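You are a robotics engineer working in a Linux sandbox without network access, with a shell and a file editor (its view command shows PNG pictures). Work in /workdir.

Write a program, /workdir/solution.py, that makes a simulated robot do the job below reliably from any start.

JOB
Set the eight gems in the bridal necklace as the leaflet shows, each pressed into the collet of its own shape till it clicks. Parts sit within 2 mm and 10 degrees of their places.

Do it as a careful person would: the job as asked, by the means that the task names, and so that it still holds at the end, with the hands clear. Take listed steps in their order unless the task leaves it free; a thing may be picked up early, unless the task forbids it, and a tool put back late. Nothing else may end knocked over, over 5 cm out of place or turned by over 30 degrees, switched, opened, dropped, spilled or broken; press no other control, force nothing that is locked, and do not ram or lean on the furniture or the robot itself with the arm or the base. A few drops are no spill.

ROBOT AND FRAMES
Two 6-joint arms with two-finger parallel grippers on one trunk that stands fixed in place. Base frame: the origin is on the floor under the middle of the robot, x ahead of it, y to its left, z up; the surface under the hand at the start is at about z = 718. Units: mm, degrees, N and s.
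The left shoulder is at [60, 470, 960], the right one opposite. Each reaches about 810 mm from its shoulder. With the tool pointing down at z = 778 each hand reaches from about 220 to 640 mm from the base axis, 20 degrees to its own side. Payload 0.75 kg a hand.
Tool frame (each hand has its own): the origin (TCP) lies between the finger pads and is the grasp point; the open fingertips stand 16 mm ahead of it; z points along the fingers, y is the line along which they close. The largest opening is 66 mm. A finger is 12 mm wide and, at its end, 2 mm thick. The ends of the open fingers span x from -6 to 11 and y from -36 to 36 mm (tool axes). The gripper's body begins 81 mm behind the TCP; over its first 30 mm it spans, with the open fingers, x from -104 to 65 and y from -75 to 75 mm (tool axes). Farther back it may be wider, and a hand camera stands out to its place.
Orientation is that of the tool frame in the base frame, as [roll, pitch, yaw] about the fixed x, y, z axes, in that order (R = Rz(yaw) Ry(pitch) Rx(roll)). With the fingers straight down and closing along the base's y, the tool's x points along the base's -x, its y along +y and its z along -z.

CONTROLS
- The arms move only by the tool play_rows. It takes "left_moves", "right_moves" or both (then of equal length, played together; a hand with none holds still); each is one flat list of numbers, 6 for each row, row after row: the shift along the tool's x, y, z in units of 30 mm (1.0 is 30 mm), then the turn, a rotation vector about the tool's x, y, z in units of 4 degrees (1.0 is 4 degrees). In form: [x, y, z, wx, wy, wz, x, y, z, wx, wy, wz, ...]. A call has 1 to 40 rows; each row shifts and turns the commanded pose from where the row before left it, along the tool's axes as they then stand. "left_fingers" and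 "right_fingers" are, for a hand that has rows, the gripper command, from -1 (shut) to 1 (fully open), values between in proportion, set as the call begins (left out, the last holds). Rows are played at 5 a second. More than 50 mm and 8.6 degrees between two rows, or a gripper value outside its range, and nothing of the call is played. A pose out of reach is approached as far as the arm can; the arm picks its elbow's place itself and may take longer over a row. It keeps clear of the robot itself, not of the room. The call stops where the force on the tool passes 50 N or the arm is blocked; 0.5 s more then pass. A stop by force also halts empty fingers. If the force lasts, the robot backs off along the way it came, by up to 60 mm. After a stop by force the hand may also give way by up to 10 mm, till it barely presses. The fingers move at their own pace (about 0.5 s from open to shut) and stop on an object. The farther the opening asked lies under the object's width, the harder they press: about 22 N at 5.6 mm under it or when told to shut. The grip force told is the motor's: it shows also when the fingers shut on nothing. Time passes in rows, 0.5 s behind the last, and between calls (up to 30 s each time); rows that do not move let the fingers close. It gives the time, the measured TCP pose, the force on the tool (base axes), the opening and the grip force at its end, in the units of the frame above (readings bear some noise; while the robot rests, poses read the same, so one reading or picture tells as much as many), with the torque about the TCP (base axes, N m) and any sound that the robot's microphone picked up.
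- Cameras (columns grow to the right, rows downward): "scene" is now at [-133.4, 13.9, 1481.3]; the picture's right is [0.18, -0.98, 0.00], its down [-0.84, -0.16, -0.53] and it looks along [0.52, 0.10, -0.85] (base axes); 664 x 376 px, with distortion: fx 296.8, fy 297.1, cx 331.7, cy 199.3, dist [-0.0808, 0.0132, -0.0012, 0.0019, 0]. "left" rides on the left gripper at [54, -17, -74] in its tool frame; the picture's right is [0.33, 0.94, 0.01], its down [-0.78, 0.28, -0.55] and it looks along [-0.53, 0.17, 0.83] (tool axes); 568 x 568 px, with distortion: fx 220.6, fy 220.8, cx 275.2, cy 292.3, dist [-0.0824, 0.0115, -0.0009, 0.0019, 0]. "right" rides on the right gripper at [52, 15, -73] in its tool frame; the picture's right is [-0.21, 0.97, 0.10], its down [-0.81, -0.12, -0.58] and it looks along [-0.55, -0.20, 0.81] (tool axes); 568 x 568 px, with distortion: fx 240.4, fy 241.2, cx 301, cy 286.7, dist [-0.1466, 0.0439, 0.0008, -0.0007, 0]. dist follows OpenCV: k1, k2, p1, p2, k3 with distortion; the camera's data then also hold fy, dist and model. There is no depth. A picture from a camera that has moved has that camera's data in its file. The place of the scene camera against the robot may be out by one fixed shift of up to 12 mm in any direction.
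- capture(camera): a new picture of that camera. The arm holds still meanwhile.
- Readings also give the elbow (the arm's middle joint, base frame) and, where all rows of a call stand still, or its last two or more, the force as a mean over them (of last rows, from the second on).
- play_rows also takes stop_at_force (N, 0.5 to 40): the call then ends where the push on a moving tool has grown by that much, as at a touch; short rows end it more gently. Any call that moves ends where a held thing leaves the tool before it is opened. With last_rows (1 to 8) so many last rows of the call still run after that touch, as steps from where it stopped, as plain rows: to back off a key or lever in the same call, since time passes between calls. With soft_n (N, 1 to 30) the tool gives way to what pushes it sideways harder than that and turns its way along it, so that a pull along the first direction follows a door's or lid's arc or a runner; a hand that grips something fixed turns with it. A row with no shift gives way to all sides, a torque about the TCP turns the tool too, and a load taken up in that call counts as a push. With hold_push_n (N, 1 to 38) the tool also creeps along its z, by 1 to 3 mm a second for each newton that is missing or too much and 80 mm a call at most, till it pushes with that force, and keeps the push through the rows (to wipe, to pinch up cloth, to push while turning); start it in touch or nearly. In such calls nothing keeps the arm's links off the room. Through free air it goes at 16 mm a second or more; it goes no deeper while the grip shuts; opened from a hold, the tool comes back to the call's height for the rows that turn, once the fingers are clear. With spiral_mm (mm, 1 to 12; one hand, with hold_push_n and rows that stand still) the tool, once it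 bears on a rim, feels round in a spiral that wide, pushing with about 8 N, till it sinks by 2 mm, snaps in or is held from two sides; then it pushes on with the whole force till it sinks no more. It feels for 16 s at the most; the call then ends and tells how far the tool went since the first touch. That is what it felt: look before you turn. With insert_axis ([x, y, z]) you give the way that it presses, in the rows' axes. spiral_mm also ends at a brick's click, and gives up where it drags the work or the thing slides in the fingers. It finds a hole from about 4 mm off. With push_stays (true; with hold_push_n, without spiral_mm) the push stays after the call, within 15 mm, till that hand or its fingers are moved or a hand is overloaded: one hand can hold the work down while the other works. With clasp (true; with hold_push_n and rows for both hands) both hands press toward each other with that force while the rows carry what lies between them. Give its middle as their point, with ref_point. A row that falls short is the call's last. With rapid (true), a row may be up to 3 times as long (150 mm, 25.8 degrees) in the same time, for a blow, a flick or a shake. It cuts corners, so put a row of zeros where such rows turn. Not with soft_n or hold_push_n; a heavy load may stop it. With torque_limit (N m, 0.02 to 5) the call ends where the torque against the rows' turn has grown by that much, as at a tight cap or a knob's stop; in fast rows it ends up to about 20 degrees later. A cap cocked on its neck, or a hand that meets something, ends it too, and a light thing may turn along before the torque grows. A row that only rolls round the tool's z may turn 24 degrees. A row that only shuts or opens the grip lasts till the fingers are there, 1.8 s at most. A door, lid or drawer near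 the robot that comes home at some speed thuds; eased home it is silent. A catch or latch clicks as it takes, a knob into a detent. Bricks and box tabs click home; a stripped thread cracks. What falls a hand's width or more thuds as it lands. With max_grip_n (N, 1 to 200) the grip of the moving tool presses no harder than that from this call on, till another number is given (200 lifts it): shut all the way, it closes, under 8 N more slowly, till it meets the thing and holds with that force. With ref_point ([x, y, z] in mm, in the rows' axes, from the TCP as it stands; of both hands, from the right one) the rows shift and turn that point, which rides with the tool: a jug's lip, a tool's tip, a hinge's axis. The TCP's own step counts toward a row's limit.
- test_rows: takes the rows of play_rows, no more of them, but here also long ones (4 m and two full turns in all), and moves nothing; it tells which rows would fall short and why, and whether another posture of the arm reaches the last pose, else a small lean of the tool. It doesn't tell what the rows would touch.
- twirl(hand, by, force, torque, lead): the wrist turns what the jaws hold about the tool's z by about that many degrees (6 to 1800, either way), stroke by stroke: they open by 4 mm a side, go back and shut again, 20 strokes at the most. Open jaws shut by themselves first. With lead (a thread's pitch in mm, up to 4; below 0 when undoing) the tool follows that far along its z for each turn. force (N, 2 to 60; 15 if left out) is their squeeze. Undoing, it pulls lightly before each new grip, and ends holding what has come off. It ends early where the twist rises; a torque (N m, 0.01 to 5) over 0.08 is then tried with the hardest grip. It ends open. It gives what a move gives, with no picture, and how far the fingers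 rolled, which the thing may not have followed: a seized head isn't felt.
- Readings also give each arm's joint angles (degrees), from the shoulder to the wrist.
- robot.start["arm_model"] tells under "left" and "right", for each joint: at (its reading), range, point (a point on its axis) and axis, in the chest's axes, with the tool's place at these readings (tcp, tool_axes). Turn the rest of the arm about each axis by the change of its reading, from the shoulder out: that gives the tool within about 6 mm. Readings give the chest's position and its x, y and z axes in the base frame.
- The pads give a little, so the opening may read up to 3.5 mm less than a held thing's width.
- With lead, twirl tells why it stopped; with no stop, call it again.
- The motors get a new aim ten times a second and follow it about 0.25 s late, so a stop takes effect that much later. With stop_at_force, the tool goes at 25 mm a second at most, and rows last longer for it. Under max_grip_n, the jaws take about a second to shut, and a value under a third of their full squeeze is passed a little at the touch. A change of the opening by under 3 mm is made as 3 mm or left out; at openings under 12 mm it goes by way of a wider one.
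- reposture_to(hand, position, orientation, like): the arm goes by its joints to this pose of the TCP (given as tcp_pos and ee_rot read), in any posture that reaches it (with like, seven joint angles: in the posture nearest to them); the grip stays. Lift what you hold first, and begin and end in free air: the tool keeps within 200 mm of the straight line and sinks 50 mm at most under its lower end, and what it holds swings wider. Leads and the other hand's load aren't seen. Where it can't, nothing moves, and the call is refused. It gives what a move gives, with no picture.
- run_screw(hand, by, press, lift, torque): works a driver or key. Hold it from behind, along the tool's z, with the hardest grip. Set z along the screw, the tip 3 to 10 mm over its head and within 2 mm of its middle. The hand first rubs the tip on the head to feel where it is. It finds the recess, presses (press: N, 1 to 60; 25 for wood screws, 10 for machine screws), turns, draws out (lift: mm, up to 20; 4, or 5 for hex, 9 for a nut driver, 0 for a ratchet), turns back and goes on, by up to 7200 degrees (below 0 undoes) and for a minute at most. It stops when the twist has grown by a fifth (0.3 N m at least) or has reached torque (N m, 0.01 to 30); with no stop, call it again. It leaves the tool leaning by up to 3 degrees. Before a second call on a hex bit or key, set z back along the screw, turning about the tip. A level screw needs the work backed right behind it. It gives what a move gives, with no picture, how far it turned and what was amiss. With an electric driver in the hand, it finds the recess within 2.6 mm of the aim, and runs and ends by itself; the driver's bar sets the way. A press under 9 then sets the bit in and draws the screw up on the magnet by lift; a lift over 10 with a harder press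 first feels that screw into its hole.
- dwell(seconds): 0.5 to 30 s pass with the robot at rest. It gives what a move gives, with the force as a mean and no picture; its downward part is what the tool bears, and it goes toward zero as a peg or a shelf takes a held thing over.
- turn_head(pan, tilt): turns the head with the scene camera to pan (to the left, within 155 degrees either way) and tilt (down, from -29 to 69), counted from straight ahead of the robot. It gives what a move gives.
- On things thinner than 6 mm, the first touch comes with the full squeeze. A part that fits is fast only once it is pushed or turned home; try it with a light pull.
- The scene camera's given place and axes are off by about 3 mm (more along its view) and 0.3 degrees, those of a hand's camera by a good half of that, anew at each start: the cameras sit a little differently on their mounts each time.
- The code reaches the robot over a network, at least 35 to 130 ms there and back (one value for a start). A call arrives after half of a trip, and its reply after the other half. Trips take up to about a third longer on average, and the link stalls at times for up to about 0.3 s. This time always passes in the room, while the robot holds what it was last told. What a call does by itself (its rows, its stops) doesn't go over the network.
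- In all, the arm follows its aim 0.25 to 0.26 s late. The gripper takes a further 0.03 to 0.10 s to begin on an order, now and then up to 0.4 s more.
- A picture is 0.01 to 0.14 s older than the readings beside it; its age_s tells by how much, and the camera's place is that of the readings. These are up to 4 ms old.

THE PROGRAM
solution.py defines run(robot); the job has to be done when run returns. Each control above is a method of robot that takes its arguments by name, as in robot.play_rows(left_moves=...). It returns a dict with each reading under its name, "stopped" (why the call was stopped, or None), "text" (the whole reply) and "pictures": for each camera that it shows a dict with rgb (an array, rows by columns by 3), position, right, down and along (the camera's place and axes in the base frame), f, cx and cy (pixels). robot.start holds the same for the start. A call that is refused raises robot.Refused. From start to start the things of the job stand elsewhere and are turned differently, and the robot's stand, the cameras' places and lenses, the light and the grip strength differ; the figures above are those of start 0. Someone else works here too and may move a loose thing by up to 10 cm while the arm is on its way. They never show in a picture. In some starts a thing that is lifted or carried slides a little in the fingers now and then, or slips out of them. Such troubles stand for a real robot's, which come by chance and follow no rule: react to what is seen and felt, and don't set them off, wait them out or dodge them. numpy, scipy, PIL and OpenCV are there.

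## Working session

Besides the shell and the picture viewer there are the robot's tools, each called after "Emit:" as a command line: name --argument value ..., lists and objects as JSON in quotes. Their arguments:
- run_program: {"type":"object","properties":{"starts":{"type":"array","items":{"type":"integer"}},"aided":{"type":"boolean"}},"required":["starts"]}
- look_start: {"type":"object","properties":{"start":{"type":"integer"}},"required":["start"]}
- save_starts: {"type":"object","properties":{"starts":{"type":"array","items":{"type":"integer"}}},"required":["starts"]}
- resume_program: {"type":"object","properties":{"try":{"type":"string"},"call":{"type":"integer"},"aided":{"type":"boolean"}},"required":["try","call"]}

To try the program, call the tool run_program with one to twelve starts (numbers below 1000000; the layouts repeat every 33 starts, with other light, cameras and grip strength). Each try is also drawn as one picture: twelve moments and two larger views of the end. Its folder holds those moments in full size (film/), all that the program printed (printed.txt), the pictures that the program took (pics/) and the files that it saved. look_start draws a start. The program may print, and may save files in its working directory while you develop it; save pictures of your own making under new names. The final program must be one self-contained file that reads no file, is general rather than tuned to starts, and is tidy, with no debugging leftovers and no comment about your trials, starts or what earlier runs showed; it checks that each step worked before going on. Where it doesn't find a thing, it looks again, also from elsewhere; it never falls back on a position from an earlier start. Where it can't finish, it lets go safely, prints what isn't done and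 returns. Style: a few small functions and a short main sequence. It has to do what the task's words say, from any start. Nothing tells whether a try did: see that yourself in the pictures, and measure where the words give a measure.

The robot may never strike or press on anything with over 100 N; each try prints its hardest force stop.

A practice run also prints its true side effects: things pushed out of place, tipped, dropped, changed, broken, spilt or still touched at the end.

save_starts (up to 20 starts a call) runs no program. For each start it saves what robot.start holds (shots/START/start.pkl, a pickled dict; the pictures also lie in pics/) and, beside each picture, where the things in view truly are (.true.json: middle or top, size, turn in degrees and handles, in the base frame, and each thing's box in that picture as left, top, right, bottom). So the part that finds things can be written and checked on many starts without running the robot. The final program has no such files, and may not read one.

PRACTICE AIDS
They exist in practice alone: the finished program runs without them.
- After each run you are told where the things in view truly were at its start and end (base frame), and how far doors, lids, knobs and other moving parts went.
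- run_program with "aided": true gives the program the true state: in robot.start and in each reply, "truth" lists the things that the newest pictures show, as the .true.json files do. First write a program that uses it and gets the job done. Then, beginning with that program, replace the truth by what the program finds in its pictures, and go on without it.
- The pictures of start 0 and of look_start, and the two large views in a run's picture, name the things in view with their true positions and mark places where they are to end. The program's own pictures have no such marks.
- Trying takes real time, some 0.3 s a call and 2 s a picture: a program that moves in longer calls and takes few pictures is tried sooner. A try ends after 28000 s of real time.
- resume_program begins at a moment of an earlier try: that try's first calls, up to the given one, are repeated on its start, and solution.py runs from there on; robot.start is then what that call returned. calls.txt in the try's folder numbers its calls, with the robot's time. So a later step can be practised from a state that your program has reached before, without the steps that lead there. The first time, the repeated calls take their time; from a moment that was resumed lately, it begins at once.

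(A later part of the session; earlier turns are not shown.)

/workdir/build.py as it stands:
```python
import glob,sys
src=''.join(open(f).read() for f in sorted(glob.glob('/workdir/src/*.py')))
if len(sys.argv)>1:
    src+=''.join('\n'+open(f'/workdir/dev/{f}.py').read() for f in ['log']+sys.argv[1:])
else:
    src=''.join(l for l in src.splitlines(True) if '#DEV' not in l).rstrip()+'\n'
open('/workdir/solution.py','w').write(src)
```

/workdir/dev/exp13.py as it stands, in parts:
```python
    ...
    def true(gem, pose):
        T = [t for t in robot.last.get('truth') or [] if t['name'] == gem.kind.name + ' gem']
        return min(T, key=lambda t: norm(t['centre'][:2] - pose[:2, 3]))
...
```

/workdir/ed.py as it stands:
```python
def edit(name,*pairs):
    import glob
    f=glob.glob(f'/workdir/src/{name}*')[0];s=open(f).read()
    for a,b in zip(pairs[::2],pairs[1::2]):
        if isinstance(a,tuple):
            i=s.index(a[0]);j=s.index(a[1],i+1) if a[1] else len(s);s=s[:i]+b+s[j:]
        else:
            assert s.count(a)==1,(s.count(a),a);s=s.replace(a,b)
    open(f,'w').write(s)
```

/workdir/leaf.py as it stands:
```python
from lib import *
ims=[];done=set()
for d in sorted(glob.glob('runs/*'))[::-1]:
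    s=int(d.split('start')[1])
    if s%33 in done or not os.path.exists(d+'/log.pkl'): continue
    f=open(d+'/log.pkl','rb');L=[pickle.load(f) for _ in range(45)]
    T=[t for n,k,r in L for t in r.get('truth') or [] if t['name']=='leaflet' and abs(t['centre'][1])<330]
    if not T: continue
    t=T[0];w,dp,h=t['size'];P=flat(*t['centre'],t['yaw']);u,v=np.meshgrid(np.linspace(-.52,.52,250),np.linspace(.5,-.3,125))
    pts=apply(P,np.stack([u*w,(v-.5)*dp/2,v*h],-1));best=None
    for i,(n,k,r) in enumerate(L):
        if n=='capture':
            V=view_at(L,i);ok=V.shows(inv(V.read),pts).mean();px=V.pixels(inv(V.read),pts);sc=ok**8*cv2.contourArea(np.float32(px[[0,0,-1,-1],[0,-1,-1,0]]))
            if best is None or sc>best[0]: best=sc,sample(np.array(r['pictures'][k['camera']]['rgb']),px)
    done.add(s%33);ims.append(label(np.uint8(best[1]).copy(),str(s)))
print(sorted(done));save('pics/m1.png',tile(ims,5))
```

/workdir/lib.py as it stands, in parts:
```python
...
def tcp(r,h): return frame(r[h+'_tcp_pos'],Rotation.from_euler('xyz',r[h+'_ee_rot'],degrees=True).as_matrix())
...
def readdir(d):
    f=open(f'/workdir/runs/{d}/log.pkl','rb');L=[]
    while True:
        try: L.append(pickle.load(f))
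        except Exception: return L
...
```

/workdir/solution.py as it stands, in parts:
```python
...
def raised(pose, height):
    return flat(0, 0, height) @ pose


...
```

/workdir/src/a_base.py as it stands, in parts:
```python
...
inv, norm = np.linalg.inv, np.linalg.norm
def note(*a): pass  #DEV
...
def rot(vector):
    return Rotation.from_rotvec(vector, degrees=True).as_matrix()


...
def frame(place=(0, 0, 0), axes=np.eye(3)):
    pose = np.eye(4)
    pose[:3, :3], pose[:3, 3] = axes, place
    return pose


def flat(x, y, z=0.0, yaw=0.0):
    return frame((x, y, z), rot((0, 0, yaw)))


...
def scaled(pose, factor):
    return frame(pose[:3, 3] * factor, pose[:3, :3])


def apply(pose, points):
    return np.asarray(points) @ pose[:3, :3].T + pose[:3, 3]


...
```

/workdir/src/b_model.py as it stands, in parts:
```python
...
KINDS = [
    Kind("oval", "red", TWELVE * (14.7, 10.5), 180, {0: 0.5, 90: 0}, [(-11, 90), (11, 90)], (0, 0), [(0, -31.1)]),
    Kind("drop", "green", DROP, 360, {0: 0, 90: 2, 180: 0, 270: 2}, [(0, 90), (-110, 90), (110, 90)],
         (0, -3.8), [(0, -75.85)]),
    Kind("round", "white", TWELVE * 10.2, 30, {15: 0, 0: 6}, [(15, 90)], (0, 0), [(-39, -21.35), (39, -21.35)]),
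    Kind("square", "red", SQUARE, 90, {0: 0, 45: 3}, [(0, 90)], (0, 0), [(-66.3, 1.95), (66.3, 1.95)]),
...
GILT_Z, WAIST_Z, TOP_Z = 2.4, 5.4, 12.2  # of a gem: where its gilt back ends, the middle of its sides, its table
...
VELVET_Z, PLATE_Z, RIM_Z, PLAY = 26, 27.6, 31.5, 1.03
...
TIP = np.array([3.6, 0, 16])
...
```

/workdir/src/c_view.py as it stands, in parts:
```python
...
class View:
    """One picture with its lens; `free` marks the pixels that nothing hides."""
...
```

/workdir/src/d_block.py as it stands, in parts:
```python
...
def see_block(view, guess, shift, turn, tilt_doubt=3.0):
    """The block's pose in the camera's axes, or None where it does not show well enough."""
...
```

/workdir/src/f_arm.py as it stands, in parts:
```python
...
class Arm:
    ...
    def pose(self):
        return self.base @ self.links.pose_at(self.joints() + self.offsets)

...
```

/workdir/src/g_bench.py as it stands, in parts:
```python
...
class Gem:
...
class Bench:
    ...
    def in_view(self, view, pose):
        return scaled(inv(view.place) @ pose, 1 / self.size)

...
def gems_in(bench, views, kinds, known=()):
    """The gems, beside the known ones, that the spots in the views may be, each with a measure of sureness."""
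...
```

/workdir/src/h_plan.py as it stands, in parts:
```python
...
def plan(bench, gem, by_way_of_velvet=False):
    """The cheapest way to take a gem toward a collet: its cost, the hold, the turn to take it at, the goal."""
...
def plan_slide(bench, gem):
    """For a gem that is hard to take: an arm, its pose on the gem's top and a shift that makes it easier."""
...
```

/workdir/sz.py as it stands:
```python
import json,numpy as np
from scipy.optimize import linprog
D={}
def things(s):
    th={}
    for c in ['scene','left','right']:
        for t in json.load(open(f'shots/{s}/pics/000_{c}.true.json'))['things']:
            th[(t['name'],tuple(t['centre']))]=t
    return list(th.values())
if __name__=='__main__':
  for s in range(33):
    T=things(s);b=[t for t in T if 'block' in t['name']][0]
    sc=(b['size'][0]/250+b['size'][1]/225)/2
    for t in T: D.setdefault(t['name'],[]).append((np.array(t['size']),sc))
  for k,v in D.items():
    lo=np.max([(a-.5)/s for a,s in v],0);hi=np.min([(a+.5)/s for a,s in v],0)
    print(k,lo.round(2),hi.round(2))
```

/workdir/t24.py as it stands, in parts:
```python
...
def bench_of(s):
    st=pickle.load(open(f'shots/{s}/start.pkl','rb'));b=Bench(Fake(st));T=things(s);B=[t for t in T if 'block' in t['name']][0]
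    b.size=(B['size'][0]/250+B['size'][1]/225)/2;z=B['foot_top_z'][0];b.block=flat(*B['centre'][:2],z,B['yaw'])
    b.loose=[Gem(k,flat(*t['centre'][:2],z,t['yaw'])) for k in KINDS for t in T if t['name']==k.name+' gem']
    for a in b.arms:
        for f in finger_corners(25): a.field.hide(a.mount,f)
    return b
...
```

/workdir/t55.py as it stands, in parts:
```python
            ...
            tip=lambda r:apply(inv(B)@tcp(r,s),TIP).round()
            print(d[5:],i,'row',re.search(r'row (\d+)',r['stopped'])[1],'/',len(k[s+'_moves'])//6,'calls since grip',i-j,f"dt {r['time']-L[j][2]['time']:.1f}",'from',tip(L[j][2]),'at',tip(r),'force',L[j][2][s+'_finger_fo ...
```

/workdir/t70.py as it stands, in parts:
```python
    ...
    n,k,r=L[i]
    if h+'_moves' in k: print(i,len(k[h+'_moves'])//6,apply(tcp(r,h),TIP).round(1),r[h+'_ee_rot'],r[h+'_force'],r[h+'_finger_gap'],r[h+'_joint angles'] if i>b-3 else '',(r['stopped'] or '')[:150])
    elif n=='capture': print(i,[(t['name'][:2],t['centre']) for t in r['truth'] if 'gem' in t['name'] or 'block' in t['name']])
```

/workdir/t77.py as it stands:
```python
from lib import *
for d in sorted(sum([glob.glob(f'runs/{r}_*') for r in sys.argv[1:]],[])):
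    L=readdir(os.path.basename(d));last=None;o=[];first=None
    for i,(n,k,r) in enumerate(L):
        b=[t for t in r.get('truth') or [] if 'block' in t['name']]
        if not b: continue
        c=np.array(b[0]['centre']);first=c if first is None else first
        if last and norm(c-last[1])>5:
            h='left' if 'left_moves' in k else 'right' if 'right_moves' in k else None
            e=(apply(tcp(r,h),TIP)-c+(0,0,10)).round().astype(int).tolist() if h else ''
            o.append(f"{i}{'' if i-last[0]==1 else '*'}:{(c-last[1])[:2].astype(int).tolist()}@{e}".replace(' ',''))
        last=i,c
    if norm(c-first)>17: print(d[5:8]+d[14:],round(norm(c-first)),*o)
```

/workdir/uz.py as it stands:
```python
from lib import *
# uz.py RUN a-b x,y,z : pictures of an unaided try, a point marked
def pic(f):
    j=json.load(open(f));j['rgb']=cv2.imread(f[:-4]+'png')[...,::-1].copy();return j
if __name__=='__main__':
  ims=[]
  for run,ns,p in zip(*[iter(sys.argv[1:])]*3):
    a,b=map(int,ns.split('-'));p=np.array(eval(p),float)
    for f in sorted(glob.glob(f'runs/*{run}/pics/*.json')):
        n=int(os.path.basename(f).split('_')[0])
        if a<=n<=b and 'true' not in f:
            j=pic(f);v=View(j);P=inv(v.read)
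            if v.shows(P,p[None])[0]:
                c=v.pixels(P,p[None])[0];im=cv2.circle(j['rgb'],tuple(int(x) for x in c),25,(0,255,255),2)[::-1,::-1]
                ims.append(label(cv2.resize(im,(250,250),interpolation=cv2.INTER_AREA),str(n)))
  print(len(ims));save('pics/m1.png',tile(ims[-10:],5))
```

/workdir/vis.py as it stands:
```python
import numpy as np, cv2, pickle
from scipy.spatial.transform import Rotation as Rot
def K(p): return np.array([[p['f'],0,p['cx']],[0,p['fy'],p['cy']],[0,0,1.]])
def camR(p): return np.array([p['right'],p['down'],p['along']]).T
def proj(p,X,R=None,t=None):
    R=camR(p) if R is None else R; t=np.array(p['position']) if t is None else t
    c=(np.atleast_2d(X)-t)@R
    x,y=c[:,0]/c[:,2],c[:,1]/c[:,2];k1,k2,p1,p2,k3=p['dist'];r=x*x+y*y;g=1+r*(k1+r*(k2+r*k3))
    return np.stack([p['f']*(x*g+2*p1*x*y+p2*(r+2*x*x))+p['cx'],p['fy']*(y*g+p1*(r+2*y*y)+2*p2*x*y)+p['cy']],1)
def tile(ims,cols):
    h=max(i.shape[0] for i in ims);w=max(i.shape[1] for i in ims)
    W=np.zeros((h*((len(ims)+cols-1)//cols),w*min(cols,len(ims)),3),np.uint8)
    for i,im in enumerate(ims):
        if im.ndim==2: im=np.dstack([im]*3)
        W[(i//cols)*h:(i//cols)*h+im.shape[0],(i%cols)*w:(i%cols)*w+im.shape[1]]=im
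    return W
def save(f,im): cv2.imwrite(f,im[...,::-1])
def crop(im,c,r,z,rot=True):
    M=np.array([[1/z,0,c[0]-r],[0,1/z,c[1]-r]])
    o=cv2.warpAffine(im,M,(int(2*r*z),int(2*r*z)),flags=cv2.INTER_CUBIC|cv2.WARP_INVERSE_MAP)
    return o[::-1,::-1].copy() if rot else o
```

```bash
cd /workdir && export OMP_NUM_THREADS=1; cat t72.py; cat t64.py | head -40; python leaf.py; python - <<'E'
import glob,json
for f in glob.glob('/workdir/shots/4/pics/*.true.json'):
    print(open(f).read()[:1500].replace(' ','').replace('\n',''))
E
```

```text
from t24 import *
import lib
out=[]
lib.note=lambda *a:out.append(a)
rng=np.random.default_rng(0)
for s in range(33):
    b=bench_of(s)
    for g in b.loose:
        p=g.pose
        for k in range(3):
            g.pose=flat(*arc(rng.uniform(30,100)*(k>0),[rng.uniform(0,360)])[0])@p@flat(0,0,0,rng.uniform(0,360)*(k>0))
            if 240<g.pose[0,3]<560 or (abs(b.block_place(g.pose[:3,3])[:2])<BLOCK[0]+15).all(): continue
            out.clear();w=plan_slide(b,g)
            if out: print(s,k,g.kind.name[:2],g.pose[:2,3].round(),out[0][1],out[0][2],flush=True)
        g.pose=p
from uz import *
ims=[]
for n in (155,268,272,274,299,301,310,329,348,161):
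    j=pic(f'runs/032_start7013/pics/{n}_left.json');view=View(j)
    for piece in [piece for piece in STAND_EDGE if view.shows(inv(view.read), piece).any()]: view.hide(inv(view.read), piece, 0)
    im=j['rgb'];im[view.free==0,1]+=60;ims.append(label(cv2.resize(im[::-1,::-1],(200,200),interpolation=cv2.INTER_AREA),str(n)))
save('pics/m1.png',tile(ims,5))
from sv import state
B,V,T=state('031_start215',40,41)
for y in (350,200):
  for x in (180,165,150,135):
    g=Gem(KINDS[3],flat(x,y,B.block[2,3],152));B.loose=[g];c,h,t,go=plan(B,g);print((x,y),round(c,1),h.lean,plan_slide(B,g) is not None,end='; ')
[0, 1, 2, 3, 4, 5, 6, 7, 8, 9, 10, 11, 12, 13, 14, 15, 16, 17, 18, 19, 20, 21, 22, 23, 24, 25, 26, 27, 28, 29, 30, 31, 32]
{"time_s":0.0,"things":[{"name":"ovalgem","centre":[294.0,245.0,729.0],"size":[29.0,21.0,12.0],"yaw":151.0,"tilt":0,"foot_top_z":[723.0,736.0],"box":[262,186,269,191]},{"name":"dropgem","centre":[443.0,213.0,729.0],"size":[21.0,31.0,12.0],"yaw":-98.0,"tilt":0,"foot_top_z":[723.0,736.0]},{"name":"roundgem","centre":[562.0,256.0,729.0],"size":[20.0,20.0,12.0],"yaw":32.0,"tilt":0,"foot_top_z":[723.0,736.0]},{"name":"roundgem","centre":[631.0,46.0,729.0],"size":[20.0,20.0,12.0],"yaw":107.0,"tilt":0,"foot_top_z":[723.0,736.0],"box":[358,211,363,216]},{"name":"squaregem","centre":[498.0,-225.0,729.0],"size":[19.0,19.0,12.0],"yaw":-47.0,"tilt":0,"foot_top_z":[723.0,736.0],"box":[327,263,335,270]},{"name":"squaregem","centre":[575.0,179.0,729.0],"size":[19.0,19.0,12.0],"yaw":31.0,"tilt":0,"foot_top_z":[723.0,736.0],"box":[337,191,343,196]},{"name":"smallroundgem","centre":[530.0,-141.0,729.0],"size":[16.0,16.0,12.0],"yaw":88.0,"tilt":0,"foot_top_z":[723.0,736.0]},{"name":"necklacesettingblock","centre":[451.0,64.0,739.0],"size":[248.0,223.0,31.0],"yaw":-81.0,"tilt":0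,"foot_top_z":[723.0,755.0],"box":[273,187,349,240]},{"name":"scraptray","centre":[449.0,525.0,737.0],"size":[164.0,164.0,27.0],"yaw":-121.0,"tilt":0,"foot_top_z":[723.0,750.0],"box":[277,139,326,165]}]}
{"time_s":0.0,"things":[{"name":"ovalgem","centre":[294.0,245.0,729.0],"size":[29.0,21.0,12.0],"yaw":151.0,"tilt":0,"foot_top_z":[723.0,736.0],"box":[469,59,497,95]},{"name":"dropgem","centre":[443.0,213.0,729.0],"size":[21.0,31.0,12.0],"yaw":-98.0,"tilt":0,"foot_top_z":[723.0,736.0],"box":[438,190,454,211]},{"name":"roundgem","centre":[562.0,256.0,729.0],"size":[20.0,20.0,12.0],"yaw":32.0,"tilt":0,"foot_top_z":[723.0,736.0],"box":[455,250,468,260]},{"name":"roundgem","centre":[631.0,46.0,729.0],"size":[20.0,20.0,12.0],"yaw":107.0,"tilt":0,"foot_top_z":[723.0,736.0],"box":[357,304,367,313]},{"name":"squaregem","centre":[498.0,-225.0,729.0],"size":[19.0,19.0,12.0],"yaw":-47.0,"tilt":0,"foot_top_z":[723.0,736.0],"box":[219,289,229,300]},{"name":"squaregem","centre":[575.0,179.0,729.0],"size":[19.0,19.0,12.0],"yaw":31.0,"tilt":0,"foot_top_z":[723.0,736.0]},{"name":"smallroundgem","centre":[530.0,-141.0,729.0],"size":[16.0,16.0,12.0],"yaw":88.0,"tilt":0,"foot_top_z":[723.0,736.0],"box":[263,291,271,300]},{"name":"necklacesettingblock","centre":[451.0,64.0,739.0],"size":[248.0,223.0,31.0],"yaw":-81.0,"tilt":0,"foot_top_z":[723.0,755.0],"box":[269,121,441,305]},{"name":"scraptray","centre":[449.0,525.0,737.0],"size":[164.0,164.0,27.0],"yaw":-121.0,"tilt":0,"foot_top_z":[723.0,750.0],
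{"time_s":0.0,"things":[{"name":"ovalgem","centre":[294.0,245.0,729.0],"size":[29.0,21.0,12.0],"yaw":151.0,"tilt":0,"foot_top_z":[723.0,736.0],"box":[242,55,265,79]},{"name":"dropgem","centre":[443.0,213.0,729.0],"size":[21.0,31.0,12.0],"yaw":-98.0,"tilt":0,"foot_top_z":[723.0,736.0],"box":[187,165,206,190]},{"name":"roundgem","centre":[562.0,256.0,729.0],"size":[20.0,20.0,12.0],"yaw":32.0,"tilt":0,"foot_top_z":[723.0,736.0],"box":[198,256,213,270]},{"name":"roundgem","centre":[631.0,46.0,729.0],"size":[20.0,20.0,12.0],"yaw":107.0,"tilt":0,"foot_top_z":[723.0,736.0]},{"name":"squaregem","centre":[498.0,-225.0,729.0],"size":[19.0,19.0,12.0],"yaw":-47.0,"tilt":0,"foot_top_z":[723.0,736.0]},{"name":"squaregem","centre":[575.0,179.0,729.0],"size":[19.0,19.0,12.0],"yaw":31.0,"tilt":0,"foot_top_z":[723.0,736.0],"box":[156,252,165,263]},{"name":"smallroundgem","centre":[530.0,-141.0,729.0],"size":[16.0,16.0,12.0],"yaw":88.0,"tilt":0,"foot_top_z":[723.0,736.0]},{"name":"necklacesettingblock","centre":[451.0,64.0,739.0],"size":[248.0,223.0,31.0],"yaw":-81.0,"tilt":0,"foot_top_z":[723.0,755.0],"box":[-44,10,197,255]},{"name":"scraptray","centre":[449.0,525.0,737.0],"size":[164.0,164.0,27.0],"yaw":-121.0,"tilt":0,"foot_top_z":[723.0,750.0],"box":[320,180,449,301]}]}
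```

View /workdir/pics/m1.png

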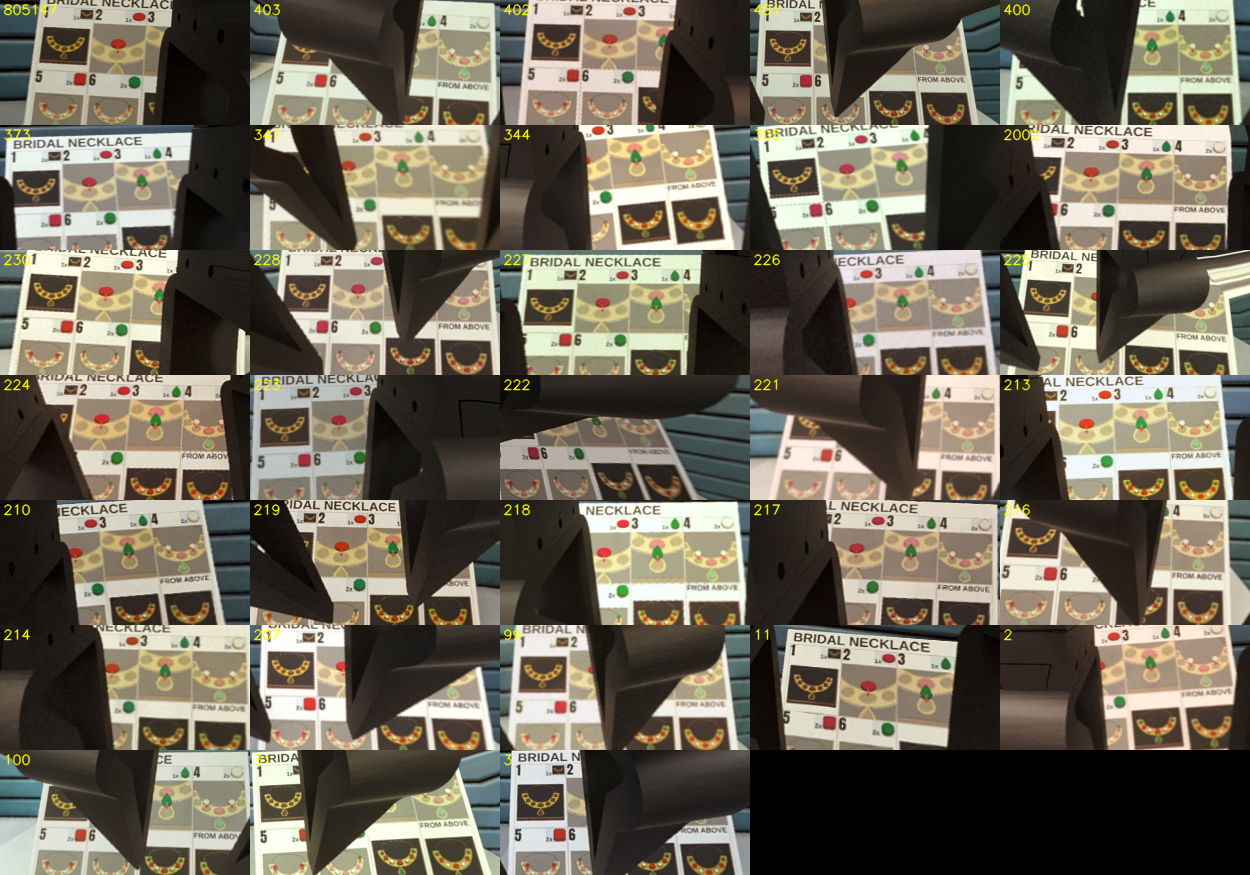

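```bash
cd /workdir && export OMP_NUM_THREADS=1; cat t24.py | head -30; sed -n 1,25p lib.py; cat > t78.py <<'E'
from uz import *
from t24 import bench_of
b=bench_of(4)
d='runs/044_start779761/pics/'
for ns in (['041_left','043_left','052_right','055_right'],['189_left','191_left','198_right','200_right'],['324_left','326_left','333_right','335_right']):
    views=[]
    for n in ns:
        v=View(pic(d+n+'.json'))
        seen=see_block(v,b.in_view(v,b.block),120,30)
        if seen is not None:
            v.place=b.block@inv(scaled(seen,b.size));v.has_block=True;views.append(v)
    print(len(views),[(round(s,2),g.pose[:2,3].round().tolist()) for s,g in gems_in(b,views,[KINDS[2]]) if s>0.02])
E
python t78.py
```

```text
from lib import *
from sz import things
class Fake:
    def __init__(s,st): s.start=st
def bench_of(s):
    st=pickle.load(open(f'shots/{s}/start.pkl','rb'));b=Bench(Fake(st));T=things(s);B=[t for t in T if 'block' in t['name']][0]
    b.size=(B['size'][0]/250+B['size'][1]/225)/2;z=B['foot_top_z'][0];b.block=flat(*B['centre'][:2],z,B['yaw'])
    b.loose=[Gem(k,flat(*t['centre'][:2],z,t['yaw'])) for k in KINDS for t in T if t['name']==k.name+' gem']
    for a in b.arms:
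        for f in finger_corners(25): a.field.hide(a.mount,f)
    return b
if __name__=='__main__':
  for s in map(int,sys.argv[1:]):
    b=bench_of(s);out=[];t=time.time()
    for k in KINDS:
        for i in range(8):
            G=[g for g in b.loose if g.kind is k]
            if not G: break
            g=G[0];c,h,turn,goal=plan(b,g)
            out.append(f"{k.name[:2]}{h.arm.side[0].upper()}{h.lean or ''}"+(f":{c:.0f}" if c>4.5 else '')+('' if goal.purpose=="set" else '>'))
            if c==np.inf: b.loose.remove(g)
            elif goal.purpose=="set": b.filled.append(goal.place[:2]);b.loose.remove(g)
            else: g.pose=b.on_block(*goal.place)
    print(s,f'{time.time()-t:.0f}s',' '.join(out).replace('> ','>'))
import glob,pickle,json,time,os,sys
for _f in sorted(glob.glob('/workdir/src/*.py')): exec(compile(open(_f).read(),_f,'exec'))
from vis import tile,save,crop
np.set_printoptions(suppress=True,linewidth=200,precision=2)
def tcp(r,h): return frame(r[h+'_tcp_pos'],Rotation.from_euler('xyz',r[h+'_ee_rot'],degrees=True).as_matrix())
def mkview(pic,r,h):
    v=View(pic);v.tool=inv(v.read)@tcp(r,h)
    for f in finger_corners(r[h+'_finger_gap']): v.hide(v.tool,f,5)
    return v
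def draw_gem(v,kind,P,r=42,z=4.5,rgb=None):
    c=v.pixels(P,np.array([[0,0,6.]]))[0];im=crop(np.clip(v.rgb if rgb is None else rgb,0,255).astype(np.uint8),c,r,z,False)
    for p in (outline_of(v,P,gem_corners(kind),36)[1]-c+r)*z: cv2.circle(im,tuple((p*16).round().astype(int)),14,(0,0,255),-1,cv2.LINE_AA,4)
    return im[::-1,::-1].copy()
def label(im,t,y=14): cv2.putText(im,t,(3,y),0,.45,(255,255,0),1,cv2.LINE_AA);return im
def readlog(run):
    f=open(glob.glob(f'/workdir/runs/{run:03d}_*/log.pkl')[0],'rb');L=[]
    while True:
        try: L.append(pickle.load(f))
        except EOFError: return L
def readdir(d):
    f=open(f'/workdir/runs/{d}/log.pkl','rb');L=[]
    while True:
        try: L.append(pickle.load(f))
        except Exception: return L
class Replay:
3 [(np.float64(1.11), [563.0, 257.0])]
3 [(np.float64(0.39), [636.0, -27.0]), (np.float64(0.03), [424.0, 102.0])]
4 [(np.float64(0.31), [635.0, -23.0]), (np.float64(0.04), [422.0, 96.0])]
```

```bash
cd /workdir && export OMP_NUM_THREADS=1; cat > t79.py <<'E'
from t24 import *
import lib
out=[]
lib.note=lambda *a:out.append(a)
b=bench_of(4)
b.loose=[g for g in b.loose if g.kind not in KINDS[:2] or True][3:]
g=b.loose[0]
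b.loose.append(Gem(KINDS[4],flat(595,130,b.block[2,3])))
print(g.kind.name,g.pose[:3,3])
for x in (625,635,645,660,680):
  for y in (46,0,-25,-60):
    g.pose=flat(x,y,b.block[2,3],100)
    t=time.time()
    c,h,turn,goal=plan(b,g);out.clear();w=plan_slide(b,g)
    print((x,y),'plan',round(c,1),h.arm.side,h.lean,'slide',None if w is None else (w[0].side,w[2][:2,3].round().tolist()),out[0][1:3] if out else '',round(time.time()-t))
E
python t79.py 2>&1 | tail -25
```

```text
round [631.  46. 723.]
(625, 46) plan 19.8 left -42 slide ('left', [5.0, 45.0]) (np.float64(15.7), np.float64(9.3)) 15
(625, 0) plan inf left -50 slide None (inf, inf) 16
(625, -25) plan 50.4 right -50 slide ('right', [18.0, -41.0]) (np.float64(30.6), np.float64(14.7)) 15
(625, -60) plan 7.9 right 38 slide None  3
(635, 46) plan 42.2 left -50 slide ('left', [5.0, 45.0]) (np.float64(23.4), np.float64(14.0)) 15
(635, 0) plan inf left -50 slide None (inf, inf) 14
(635, -25) plan inf left -50 slide None (inf, inf) 15
(635, -60) plan 12.1 right 41 slide None  3
(645, 46) plan inf left -50 slide None (inf, inf) 15
(645, 0) plan inf left -50 slide None (inf, inf) 16
(645, -25) plan inf left -50 slide None (inf, inf) 17
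(645, -60) plan 19.2 right 44 slide ('right', [7.0, -44.0]) (np.float64(9.3), np.float64(9.2)) 18
(660, 46) plan inf left -50 slide None (inf, inf) 16
(660, 0) plan inf left -50 slide None (inf, inf) 17
(660, -25) plan inf left -50 slide None (inf, inf) 17
(660, -60) plan inf left -50 slide None (inf, inf) 18
(680, 46) plan inf left -50 slide None (inf, inf) 18
(680, 0) plan inf left -50 slide None (inf, inf) 18
(680, -25) plan inf left -50 slide None (inf, inf) 18
(680, -60) plan inf left -50 slide None (inf, inf) 18
```

```bash
cd /workdir && export OMP_NUM_THREADS=1; ls runs | cut -c1-3 | uniq -c | tr '\n' ';' | tr -s ' '; echo; for r in $(ls runs | cut -c1-3 | uniq | tail -26); do echo -n "$r:$(ls runs/${r}_*/log.pkl 2>/dev/null | wc -l) "; done; echo; cat dev/log.py; grep -n DEV src/*.py | cut -c1-170; cat > t80.py <<'E'
from lib import *
# room between a carried gem's underside and the top of a set gem, at the end of each long carrying call
rooms=[]
for d in sorted(sum([glob.glob(f'runs/{r}_*') for r in sys.argv[1:]],[])):
    if not os.path.exists(d+'/log.pkl'): continue
    L=readdir(os.path.basename(d))
    for i,(n,k,r) in enumerate(L[:-1]):
        h='left' if 'left_moves' in k else 'right' if 'right_moves' in k else None
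        if not h or L[i+1][0]!='capture' or not (r[h+'_finger_gap']>8 and r[h+'_finger_force']>5): continue
        if norm(np.subtract(r[h+'_tcp_pos'],L[i-1][2][h+'_tcp_pos']))<60: continue
        T=L[i+1][2].get('truth') or []
        B=[t for t in T if 'block' in t['name']];G=[t for t in T if 'gem' in t['name']]
        if not B or not G: continue
        g=min(G,key=lambda t:norm(np.subtract(t['centre'],apply(tcp(r,h),TIP))));B=B[0]
        size=B['size'][0]/250
        rooms.append((round(g['foot_top_z'][0]-B['foot_top_z'][0]-size*(PLATE_Z+TOP_Z),1),d[5:],i))
rooms.sort();print(len(rooms),np.percentile([r[0] for r in rooms],[0,2,10,50,90,100]));print(rooms[:10])
E
python t80.py 037 043 036 035 034
```

```text
 4 019; 8 020; 4 021; 4 022; 4 023; 4 024; 2 025; 4 026; 6 027; 4 028; 12 029; 8 030; 8 031; 10 032; 3 033; 4 034; 4 035; 3 036; 10 037; 4 038; 12 039; 11 040; 1 041; 1 042; 1 043; 10 044; 1 045; 1 046; 1 047; 1 048; 1 049;
024:4 025:2 026:4 027:6 028:4 029:12 030:8 031:8 032:0 033:3 034:4 035:4 036:3 037:10 038:4 039:0 040:0 041:0 042:0 043:1 044:0 045:0 046:0 047:0 048:0 049:0 
import pickle, time as _time, os
np.set_printoptions(suppress=True, linewidth=200, precision=2)
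class Logged:
    def __init__(s, robot):
        s._r = robot; s.start = robot.start; s.Refused = robot.Refused; s.n = 0
        s.f = open('log.pkl', 'wb'); pickle.dump(('start', {}, robot.start), s.f); s.last = robot.start
    def __getattr__(s, name):
        def call(**kw):
            r = getattr(s._r, name)(**kw); s.n += 1; s.last = r
            pickle.dump((name, kw, r), s.f); s.f.flush()
            return r
        return call

_notes = open('o.txt', 'w') if 'NOLOG' not in globals() else None
def note(*a):
    print(*a, file=_notes, flush=True)
_shots = []
def shot(v, kind, P, text, r=42, z=2.4):
    if norm(P[:3, 3]) > 190: return
    r = 19 * v.focal[0] / P[2, 3]; z = 100 / r
    c = v.pixels(P, np.array([[0, 0, 6.]]))[0]
    im = cv2.warpAffine(np.clip(v.rgb, 0, 255).astype(np.uint8), np.array([[1/z, 0, c[0]-r], [0, 1/z, c[1]-r]]), (200, 200), flags=cv2.INTER_CUBIC | cv2.WARP_INVERSE_MAP)
    for p in (outline_of(v, P, gem_corners(kind), 30)[1] - c + r) * z: cv2.circle(im, tuple((p * 16).round().astype(int).tolist()), 10, (0, 0, 255), -1, cv2.LINE_AA, 4)
    im = im[::-1, ::-1].copy(); cv2.putText(im, f'{v.n} {text}', (3, 14), 0, .45, (255, 255, 0), 1, cv2.LINE_AA)
    with open('shots.pkl', 'ab') as f: pickle.dump((v.n, im), f)
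    with open('fits.pkl', 'ab') as f: pickle.dump((v.n, kind.name, P, text, v.mount, v.white), f)
_run = run
def run(robot):
    import traceback
    try: _run(robot)
    except Exception as e:
        note(traceback.format_exc()); print('EXC', repr(e)[:150])
def keep(v, guess, result):
    with open('looks.pkl', 'ab') as f: pickle.dump((v.n, guess, result, v.has_block, np.packbits(v.free > .5), v.white), f)
src/a_base.py:19:def note(*a): pass  #DEV
src/a_base.py:20:def shot(*a): pass  #DEV
src/a_base.py:21:def keep(*a): pass  #DEV
src/d_block.py:115:    view.agreeing = agreeing  #DEV
src/f_arm.py:179:            note("      settle", self.pose()[:3, 3] - pose[:3, 3])  #DEV
src/f_arm.py:204:            note("    push", round(force), self.reading("force"), self.pose()[:3, 3], self.clicked)  #DEV
src/f_arm.py:217:        view.n, view.mount, view.white = self.robot.n, self.mount, self.white  #DEV
src/g_bench.py:87:        before = arm.pose()  #DEV
src/g_bench.py:92:        keep(view, guess, self.in_view(view, self.block))  #DEV
src/g_bench.py:94:        note("    look", view.n, arm.side, f"pearls {view.shows(guess, PEARLS).mean():.2f} ag {getattr(view, 'agreeing', 0):.2f}", view.has_block, (arm.
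src/g_bench.py:105:            note("   BLOCK MOVED", view.n, self.block[:3, 3], round(yaw_of(found)))  #DEV
src/g_bench.py:133:    old = arm.mount  #DEV
src/g_bench.py:136:    note("mount", arm.side, (inv(old) @ arm.mount)[:3, 3], round(_, 2), arm.white)  #DEV
src/g_bench.py:172:    note("block", np.array(place), bench.size, len(found), misfit([*place, bench.size]))  #DEV
src/g_bench.py:203:    shot(view, kind, bench.in_view(view, best[2]), f"{best[0]:.2f} {best[1]:.2f}")  #DEV
src/g_bench.py:255:            gem.info = (votes, agreeing, len(seen))  #DEV
src/g_bench.py:264:        if sureness > least / 3: note("  gem", gem.kind.name, gem.kind.tilt, gem.pose[:3, 3].round(), np.array([sureness, *gem.info]))  #DEV
src/g_bench.py:289:        note("  MAP", views[-1].n, [(g.kind.name[:2], g.kind.tilt, *g.pose[:2, 3].round().astype(int).tolist()) for g in bench.loose])  #DEV
src/h_plan.py:165:    note("  slide", round(taking(gem.pose), 1), round(best[0], 1), best[1] and (best[1][0].side, best[1][2][:2, 3]))  #DEV
src/i_work.py:35:    note("size", arm.side, round(bench.size, 3), round(bench.size * ratio, 3), arm.reading("force"))  #DEV
src/i_work.py:61:    note("    found", view.n, f"{agreeing:.2f} {likeness:.2f}", pose[:3, 3] - gem.pose[:3, 3], round(wrap(yaw_of(pose) - yaw_of(gem.pose), gem.kind.repea
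src/i_work.py:94:    note("EXAM", views[-1].n, gem.kind.name, seen.kind.tilt, round(agreeing, 2), np.array(rivals))  #DEV
src/i_work.py:106:        note("  plan", gem.kind.name, round(cost, 1), hold.arm.side, hold.grip, hold.lean, turn, goal.place)  #DEV
src/i_work.py:126:    note("    touch", round(error, 1), arm.reading("force"))  #DEV
src/i_work.py:162:    note("    grip", round(arm.reading("finger_gap") - width_of(bench, gem.kind, gem.grasp), 1), arm.reading("finger_force"))  #DEV
src/i_work.py:170:    d = inv(gem.pose) @ bench.in_room(view, seen)  #DEV
src/i_work.py:171:    note("    held", view.n, f"{_:.2f}", d[:2, 3], rotvec(d).round(1)[2], (inv(arm.pose()) @ bench.in_room(view, seen))[:3, 3])  #DEV
src/i_work.py:172:    shot(view, gem.kind, seen, f"h{_:.2f}")  #DEV
src/i_work.py:185:    d = inv(bench.on_block(*place)) @ arm.pose() @ inv(gem.grasp); y = unit(gem.grasp[:2, 1])  #DEV
src/i_work.py:186:    note("   down", arm.robot.n, gem.kind.name[:2], arm.side[0], place[2], np.array([d[:2, 3] @ (y[1], -y[0]), d[:2, 3] @ y, d[2, 3]]).round(1), round(y
src/i_work.py:242:    note("    top", round(tip_height(arm) - top[2], 1))  #DEV
src/i_work.py:282:        note("SET", kind.name, arm.robot.n, arm.reply["time"])  #DEV
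src/i_work.py:294:            note("TROUBLE", bench.arms[0].robot.n, str(trouble)[:150])  #DEV
src/i_work.py:301:    robot = Logged(robot)  #DEVTraceback (most recent call last):
  File "/workdir/t80.py", line 10, in <module>
    if norm(np.subtract(r[h+'_tcp_pos'],L[i-1][2][h+'_tcp_pos']))<60: continue
                                        ~~~~~~~~~^^^^^^^^^^^^^^
KeyError: 'left_tcp_pos'
```

```bash
cd /workdir && export OMP_NUM_THREADS=1; sed -i "s/L\[i-1\]\[2\]\[h+'_tcp_pos'\]/[x[2] for x in L[:i] if h+'_tcp_pos' in x[2]][-1][h+'_tcp_pos']/" t80.py; python t80.py 037 043 029 030; python t77.py 037 043 029 030 027
```

```text
265 [-11.5   -0.81   5.7   11.1   16.02  19.5 ]
[(-11.5, '029_start213', 804), (-7.5, '029_start213', 708), (-1.5, '029_start210', 71), (-1.5, '029_start213', 115), (-1.2, '029_start211', 155), (-1.2, '043_start805147', 170), (0.2, '029_start204', 413), (0.5, '029_start213', 339), (1.5, '029_start213', 171), (1.6, '029_start218', 201)]
029204 77 135:[1,-39]@[-81,32,30] 171:[5,-6]@[-48,106,19] 715:[4,-5]@[-47,104,18]
029210 17 85:[3,-6]@[-26,-3,26]
029213 176 26:[4,-4]@[-63,74,22] 221:[4,-5]@[-70,89,25] 442:[4,-5]@[-50,13,39] 504:[7,-3]@[-82,85,26] 749:[4,-4]@[-68,84,28] 752:[3,-6]@[-47,12,31] 822:[5,-5]@[-33,7,38] 911:[-2,-7]@[-298,21,50]
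```

```bash
cd /workdir && export OMP_NUM_THREADS=1; cat > t81.py <<'E'
from lib import *
for d,i in (('043_start805147',170),('029_start210',71),('029_start211',155),('029_start218',201),('029_start213',115)):
    L=readdir(d);n,k,r=L[i];h='left' if 'left_moves' in k else 'right'
    p=[x[2] for x in L[:i] if h+'_tcp_pos' in x[2]][-1]
    rows=np.reshape(k[h+'_moves'],(-1,6));P=tcp(p,h)
    for row in rows: P=P@frame(row[:3]*30,rot(row[3:]*4))
    T=L[i+1][2]['truth'];B=[t for t in T if 'block' in t['name']][0]
    g=min([t for t in T if 'gem' in t['name']],key=lambda t:norm(np.subtract(t['centre'],apply(tcp(r,h),TIP))))
    print(d,i,h,len(rows),g['name'],'from',apply(tcp(p,h),TIP).round(),'to',apply(tcp(r,h),TIP).round(),'rows say',apply(P,TIP).round(),'gem',g['centre'],g['foot_top_z'],'table',B['foot_top_z'][0])
    print('   ',p[h+'_joint angles'],r[h+'_joint angles'])
E
python t81.py; grep -n -B8 -A4 "look 171" runs/043_start805147/o.txt | cut -c1-150; grep -n -A12 "^def hover" src/i_work.py
```

```text
043_start805147 170 right 21 round gem from [ 325. -369.  722.] to [498.  -1. 764.] rows say [501.   3. 768.] gem [494.0, 3.0, 764.0] [757.0, 771.0] table 716.0
    [38.9, 30.3, 0.0, 126.8, -35.5, 42.8, -28.5] [50.7, 55.3, 0.0, 59.4, -15.8, 43.0, -139.5]
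029_start210 71 left 29 oval gem from [323. 153. 721.] to [399. -27. 752.] rows say [399. -25. 752.] gem [396.0, -27.0, 753.0] [747.0, 760.0] table 710.0
    [49.6, 55.4, 0.0, 70.6, 1.4, 84.5, 2.9] [50.3, 49.7, 0.0, 73.4, 24.6, 37.7, 135.8]
029_start211 155 right 20 round gem from [ 325. -369.  723.] to [499.  -1. 765.] rows say [500.   3. 769.] gem [493.0, 3.0, 764.0] [757.0, 771.0] table 716.0
    [39.2, 30.5, 0.0, 126.6, -35.9, 43.5, -27.7] [50.7, 54.9, 0.0, 60.1, -16.6, 42.1, -139.1]
029_start218 201 right 34 square gem from [ 201. -291.  737.] to [358.  33. 771.] rows say [358.  37. 776.] gem [347.0, 41.0, 771.0] [765.0, 778.0] table 726.0
    [39.5, 32.9, 0.0, 121.3, 14.6, 60.6, 10.0] [68.6, 46.4, 0.0, 79.0, -40.8, 40.6, -103.3]
029_start213 115 left 11 oval gem from [360.  39. 751.] to [418.  85. 762.] rows say [423.  79. 779.] gem [423.0, 89.0, 766.0] [760.0, 773.0] table 722.0
    [58.4, 45.5, 0.0, 77.7, -8.8, 52.6, -104.4] [49.4, 51.8, 0.0, 62.5, -5.3, 70.9, -59.7]
151-    found 162 0.98 0.87 [-0.07  0.54  0.43] 0.1
152-      settle [ 1.77  1.74 -0.53]
153-      settle [0.06 0.03 0.04]
154-    touch 0.1 [-8.2 -4.2 18.7]
155-    found 166 0.97 0.70 [-0.07  0.16  0.01] -0.9
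156-      settle [-0.66 -0.1  -0.62]
157-    grip -0.9 21.0
158-    held 169 1.00 [-1.66 -0.51] -0.3 [-0.3  -0.31 19.43]
159:    look 171 right pearls 0.43 ag 0.99 True [-2.8 -1.9 -1.7] [ 0.1  0.2 -0. ]
160-      settle [ 2.   -0.18  0.53]
161-      settle [1.15 0.14 1.05]
162-    look 174 right pearls 0.39 ag 0.97 True [-0.  -0.4  0.2] [ 0.2  0.2 -0.1]
163-      settle [ 0.1   0.08 -0.65]
7:def hover(bench, arm, pose, gap=None):
8-    """Rises and goes to the carrying height over a pose; the way is higher for a parked arm and by the stand."""
9-    parked = arm not in bench.busy
10-    bench.make_way(arm)
11-    arm.base = arm.usual_base
12-    here, there = lifted(bench, arm, arm.pose()), lifted(bench, arm, pose)
13-    by_stand = min(here[0, 3], there[0, 3]) < STAND[0] + 110
14-    arm.move(raised(here, 30 * by_stand), raised(there, 30 * (by_stand or parked)), there, gap=gap)
15-
16-
17-def look_at_necklace(bench, arm):
18-    view = bench.look(arm)
19-    if not view.has_block:
```

```bash
cd /workdir && export OMP_NUM_THREADS=1; python - <<'E'
from ed import edit
edit('i_','''    """Rises and goes to the carrying height over a pose; the way is higher for a parked arm and by the stand."""
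''','''    """Goes to the carrying height over a pose. The way rises against the arm's sag, and more by the stand."""
''','raised(there, 30 * (by_stand or parked))','raised(there, 30 if by_stand or parked else 12)',
'''        except Trouble as trouble:
            note("TROUBLE", bench.arms[0].robot.n, str(trouble)[:150])  #DEV''','''        except Trouble:
            note("TROUBLE", bench.arms[0].robot.n, str(__import__("sys").exc_info()[1])[:150])  #DEV''')
edit('g_','''    best = max(fits, key=lambda fit: fit[0] + fit[1] / 2)
''','''    best = max(fits, key=lambda fit: fit[0] + fit[1] / 2)  #DEV
''','''    return best
''','''    return max(fits, key=lambda fit: fit[0] + fit[1] / 2)
''')
E
python build.py && diff old/solution_039.py solution.py; python -m pyflakes solution.py 2>&1 | head; python -c "import solution"; awk 'length>120' solution.py | wc -l; cp solution.py old/solution_050.py; cp -r src old/src_050
python - <<'E'
import glob,random
used={int(d.split('start')[1]) for d in glob.glob('/workdir/runs/*')}
random.seed(50);L=list(range(33));random.shuffle(L)
S=[random.randrange(100,30000)*33+l for l in L];assert not set(S)&used
print(S[:11],S[11:22],S[22:],L,sep='\n')
E
```

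```text
1017,1018c1017
<     best = max(fits, key=lambda fit: fit[0] + fit[1] / 2)
<     return best
---
>     return max(fits, key=lambda fit: fit[0] + fit[1] / 2)
1279c1278
<     """Rises and goes to the carrying height over a pose; the way is higher for a parked arm and by the stand."""
---
>     """Goes to the carrying height over a pose. The way rises against the arm's sag, and more by the stand."""
1285c1284
<     arm.move(raised(here, 30 * by_stand), raised(there, 30 * (by_stand or parked)), there, gap=gap)
---
>     arm.move(raised(here, 30 * by_stand), raised(there, 30 if by_stand or parked else 12), there, gap=gap)
1551c1550
<         except Trouble as trouble:
---
>         except Trouble:
python3.13: No module named pyflakes
0
[861714, 750032, 698728, 903837, 468576, 9477, 249001, 368206, 291140, 867038, 473025]
[760299, 117683, 220705, 988198, 482028, 296410, 983228, 752091, 631779, 500732, 140249]
[294890, 677038, 229572, 580848, 629497, 136099, 448564, 741167, 678524, 965696, 755896]
[18, 8, 19, 0, 9, 6, 16, 25, 14, 29, 3, 12, 5, 1, 13, 30, 4, 26, 21, 27, 23, 32, 2, 10, 24, 15, 22, 7, 28, 20, 11, 17, 31]
```

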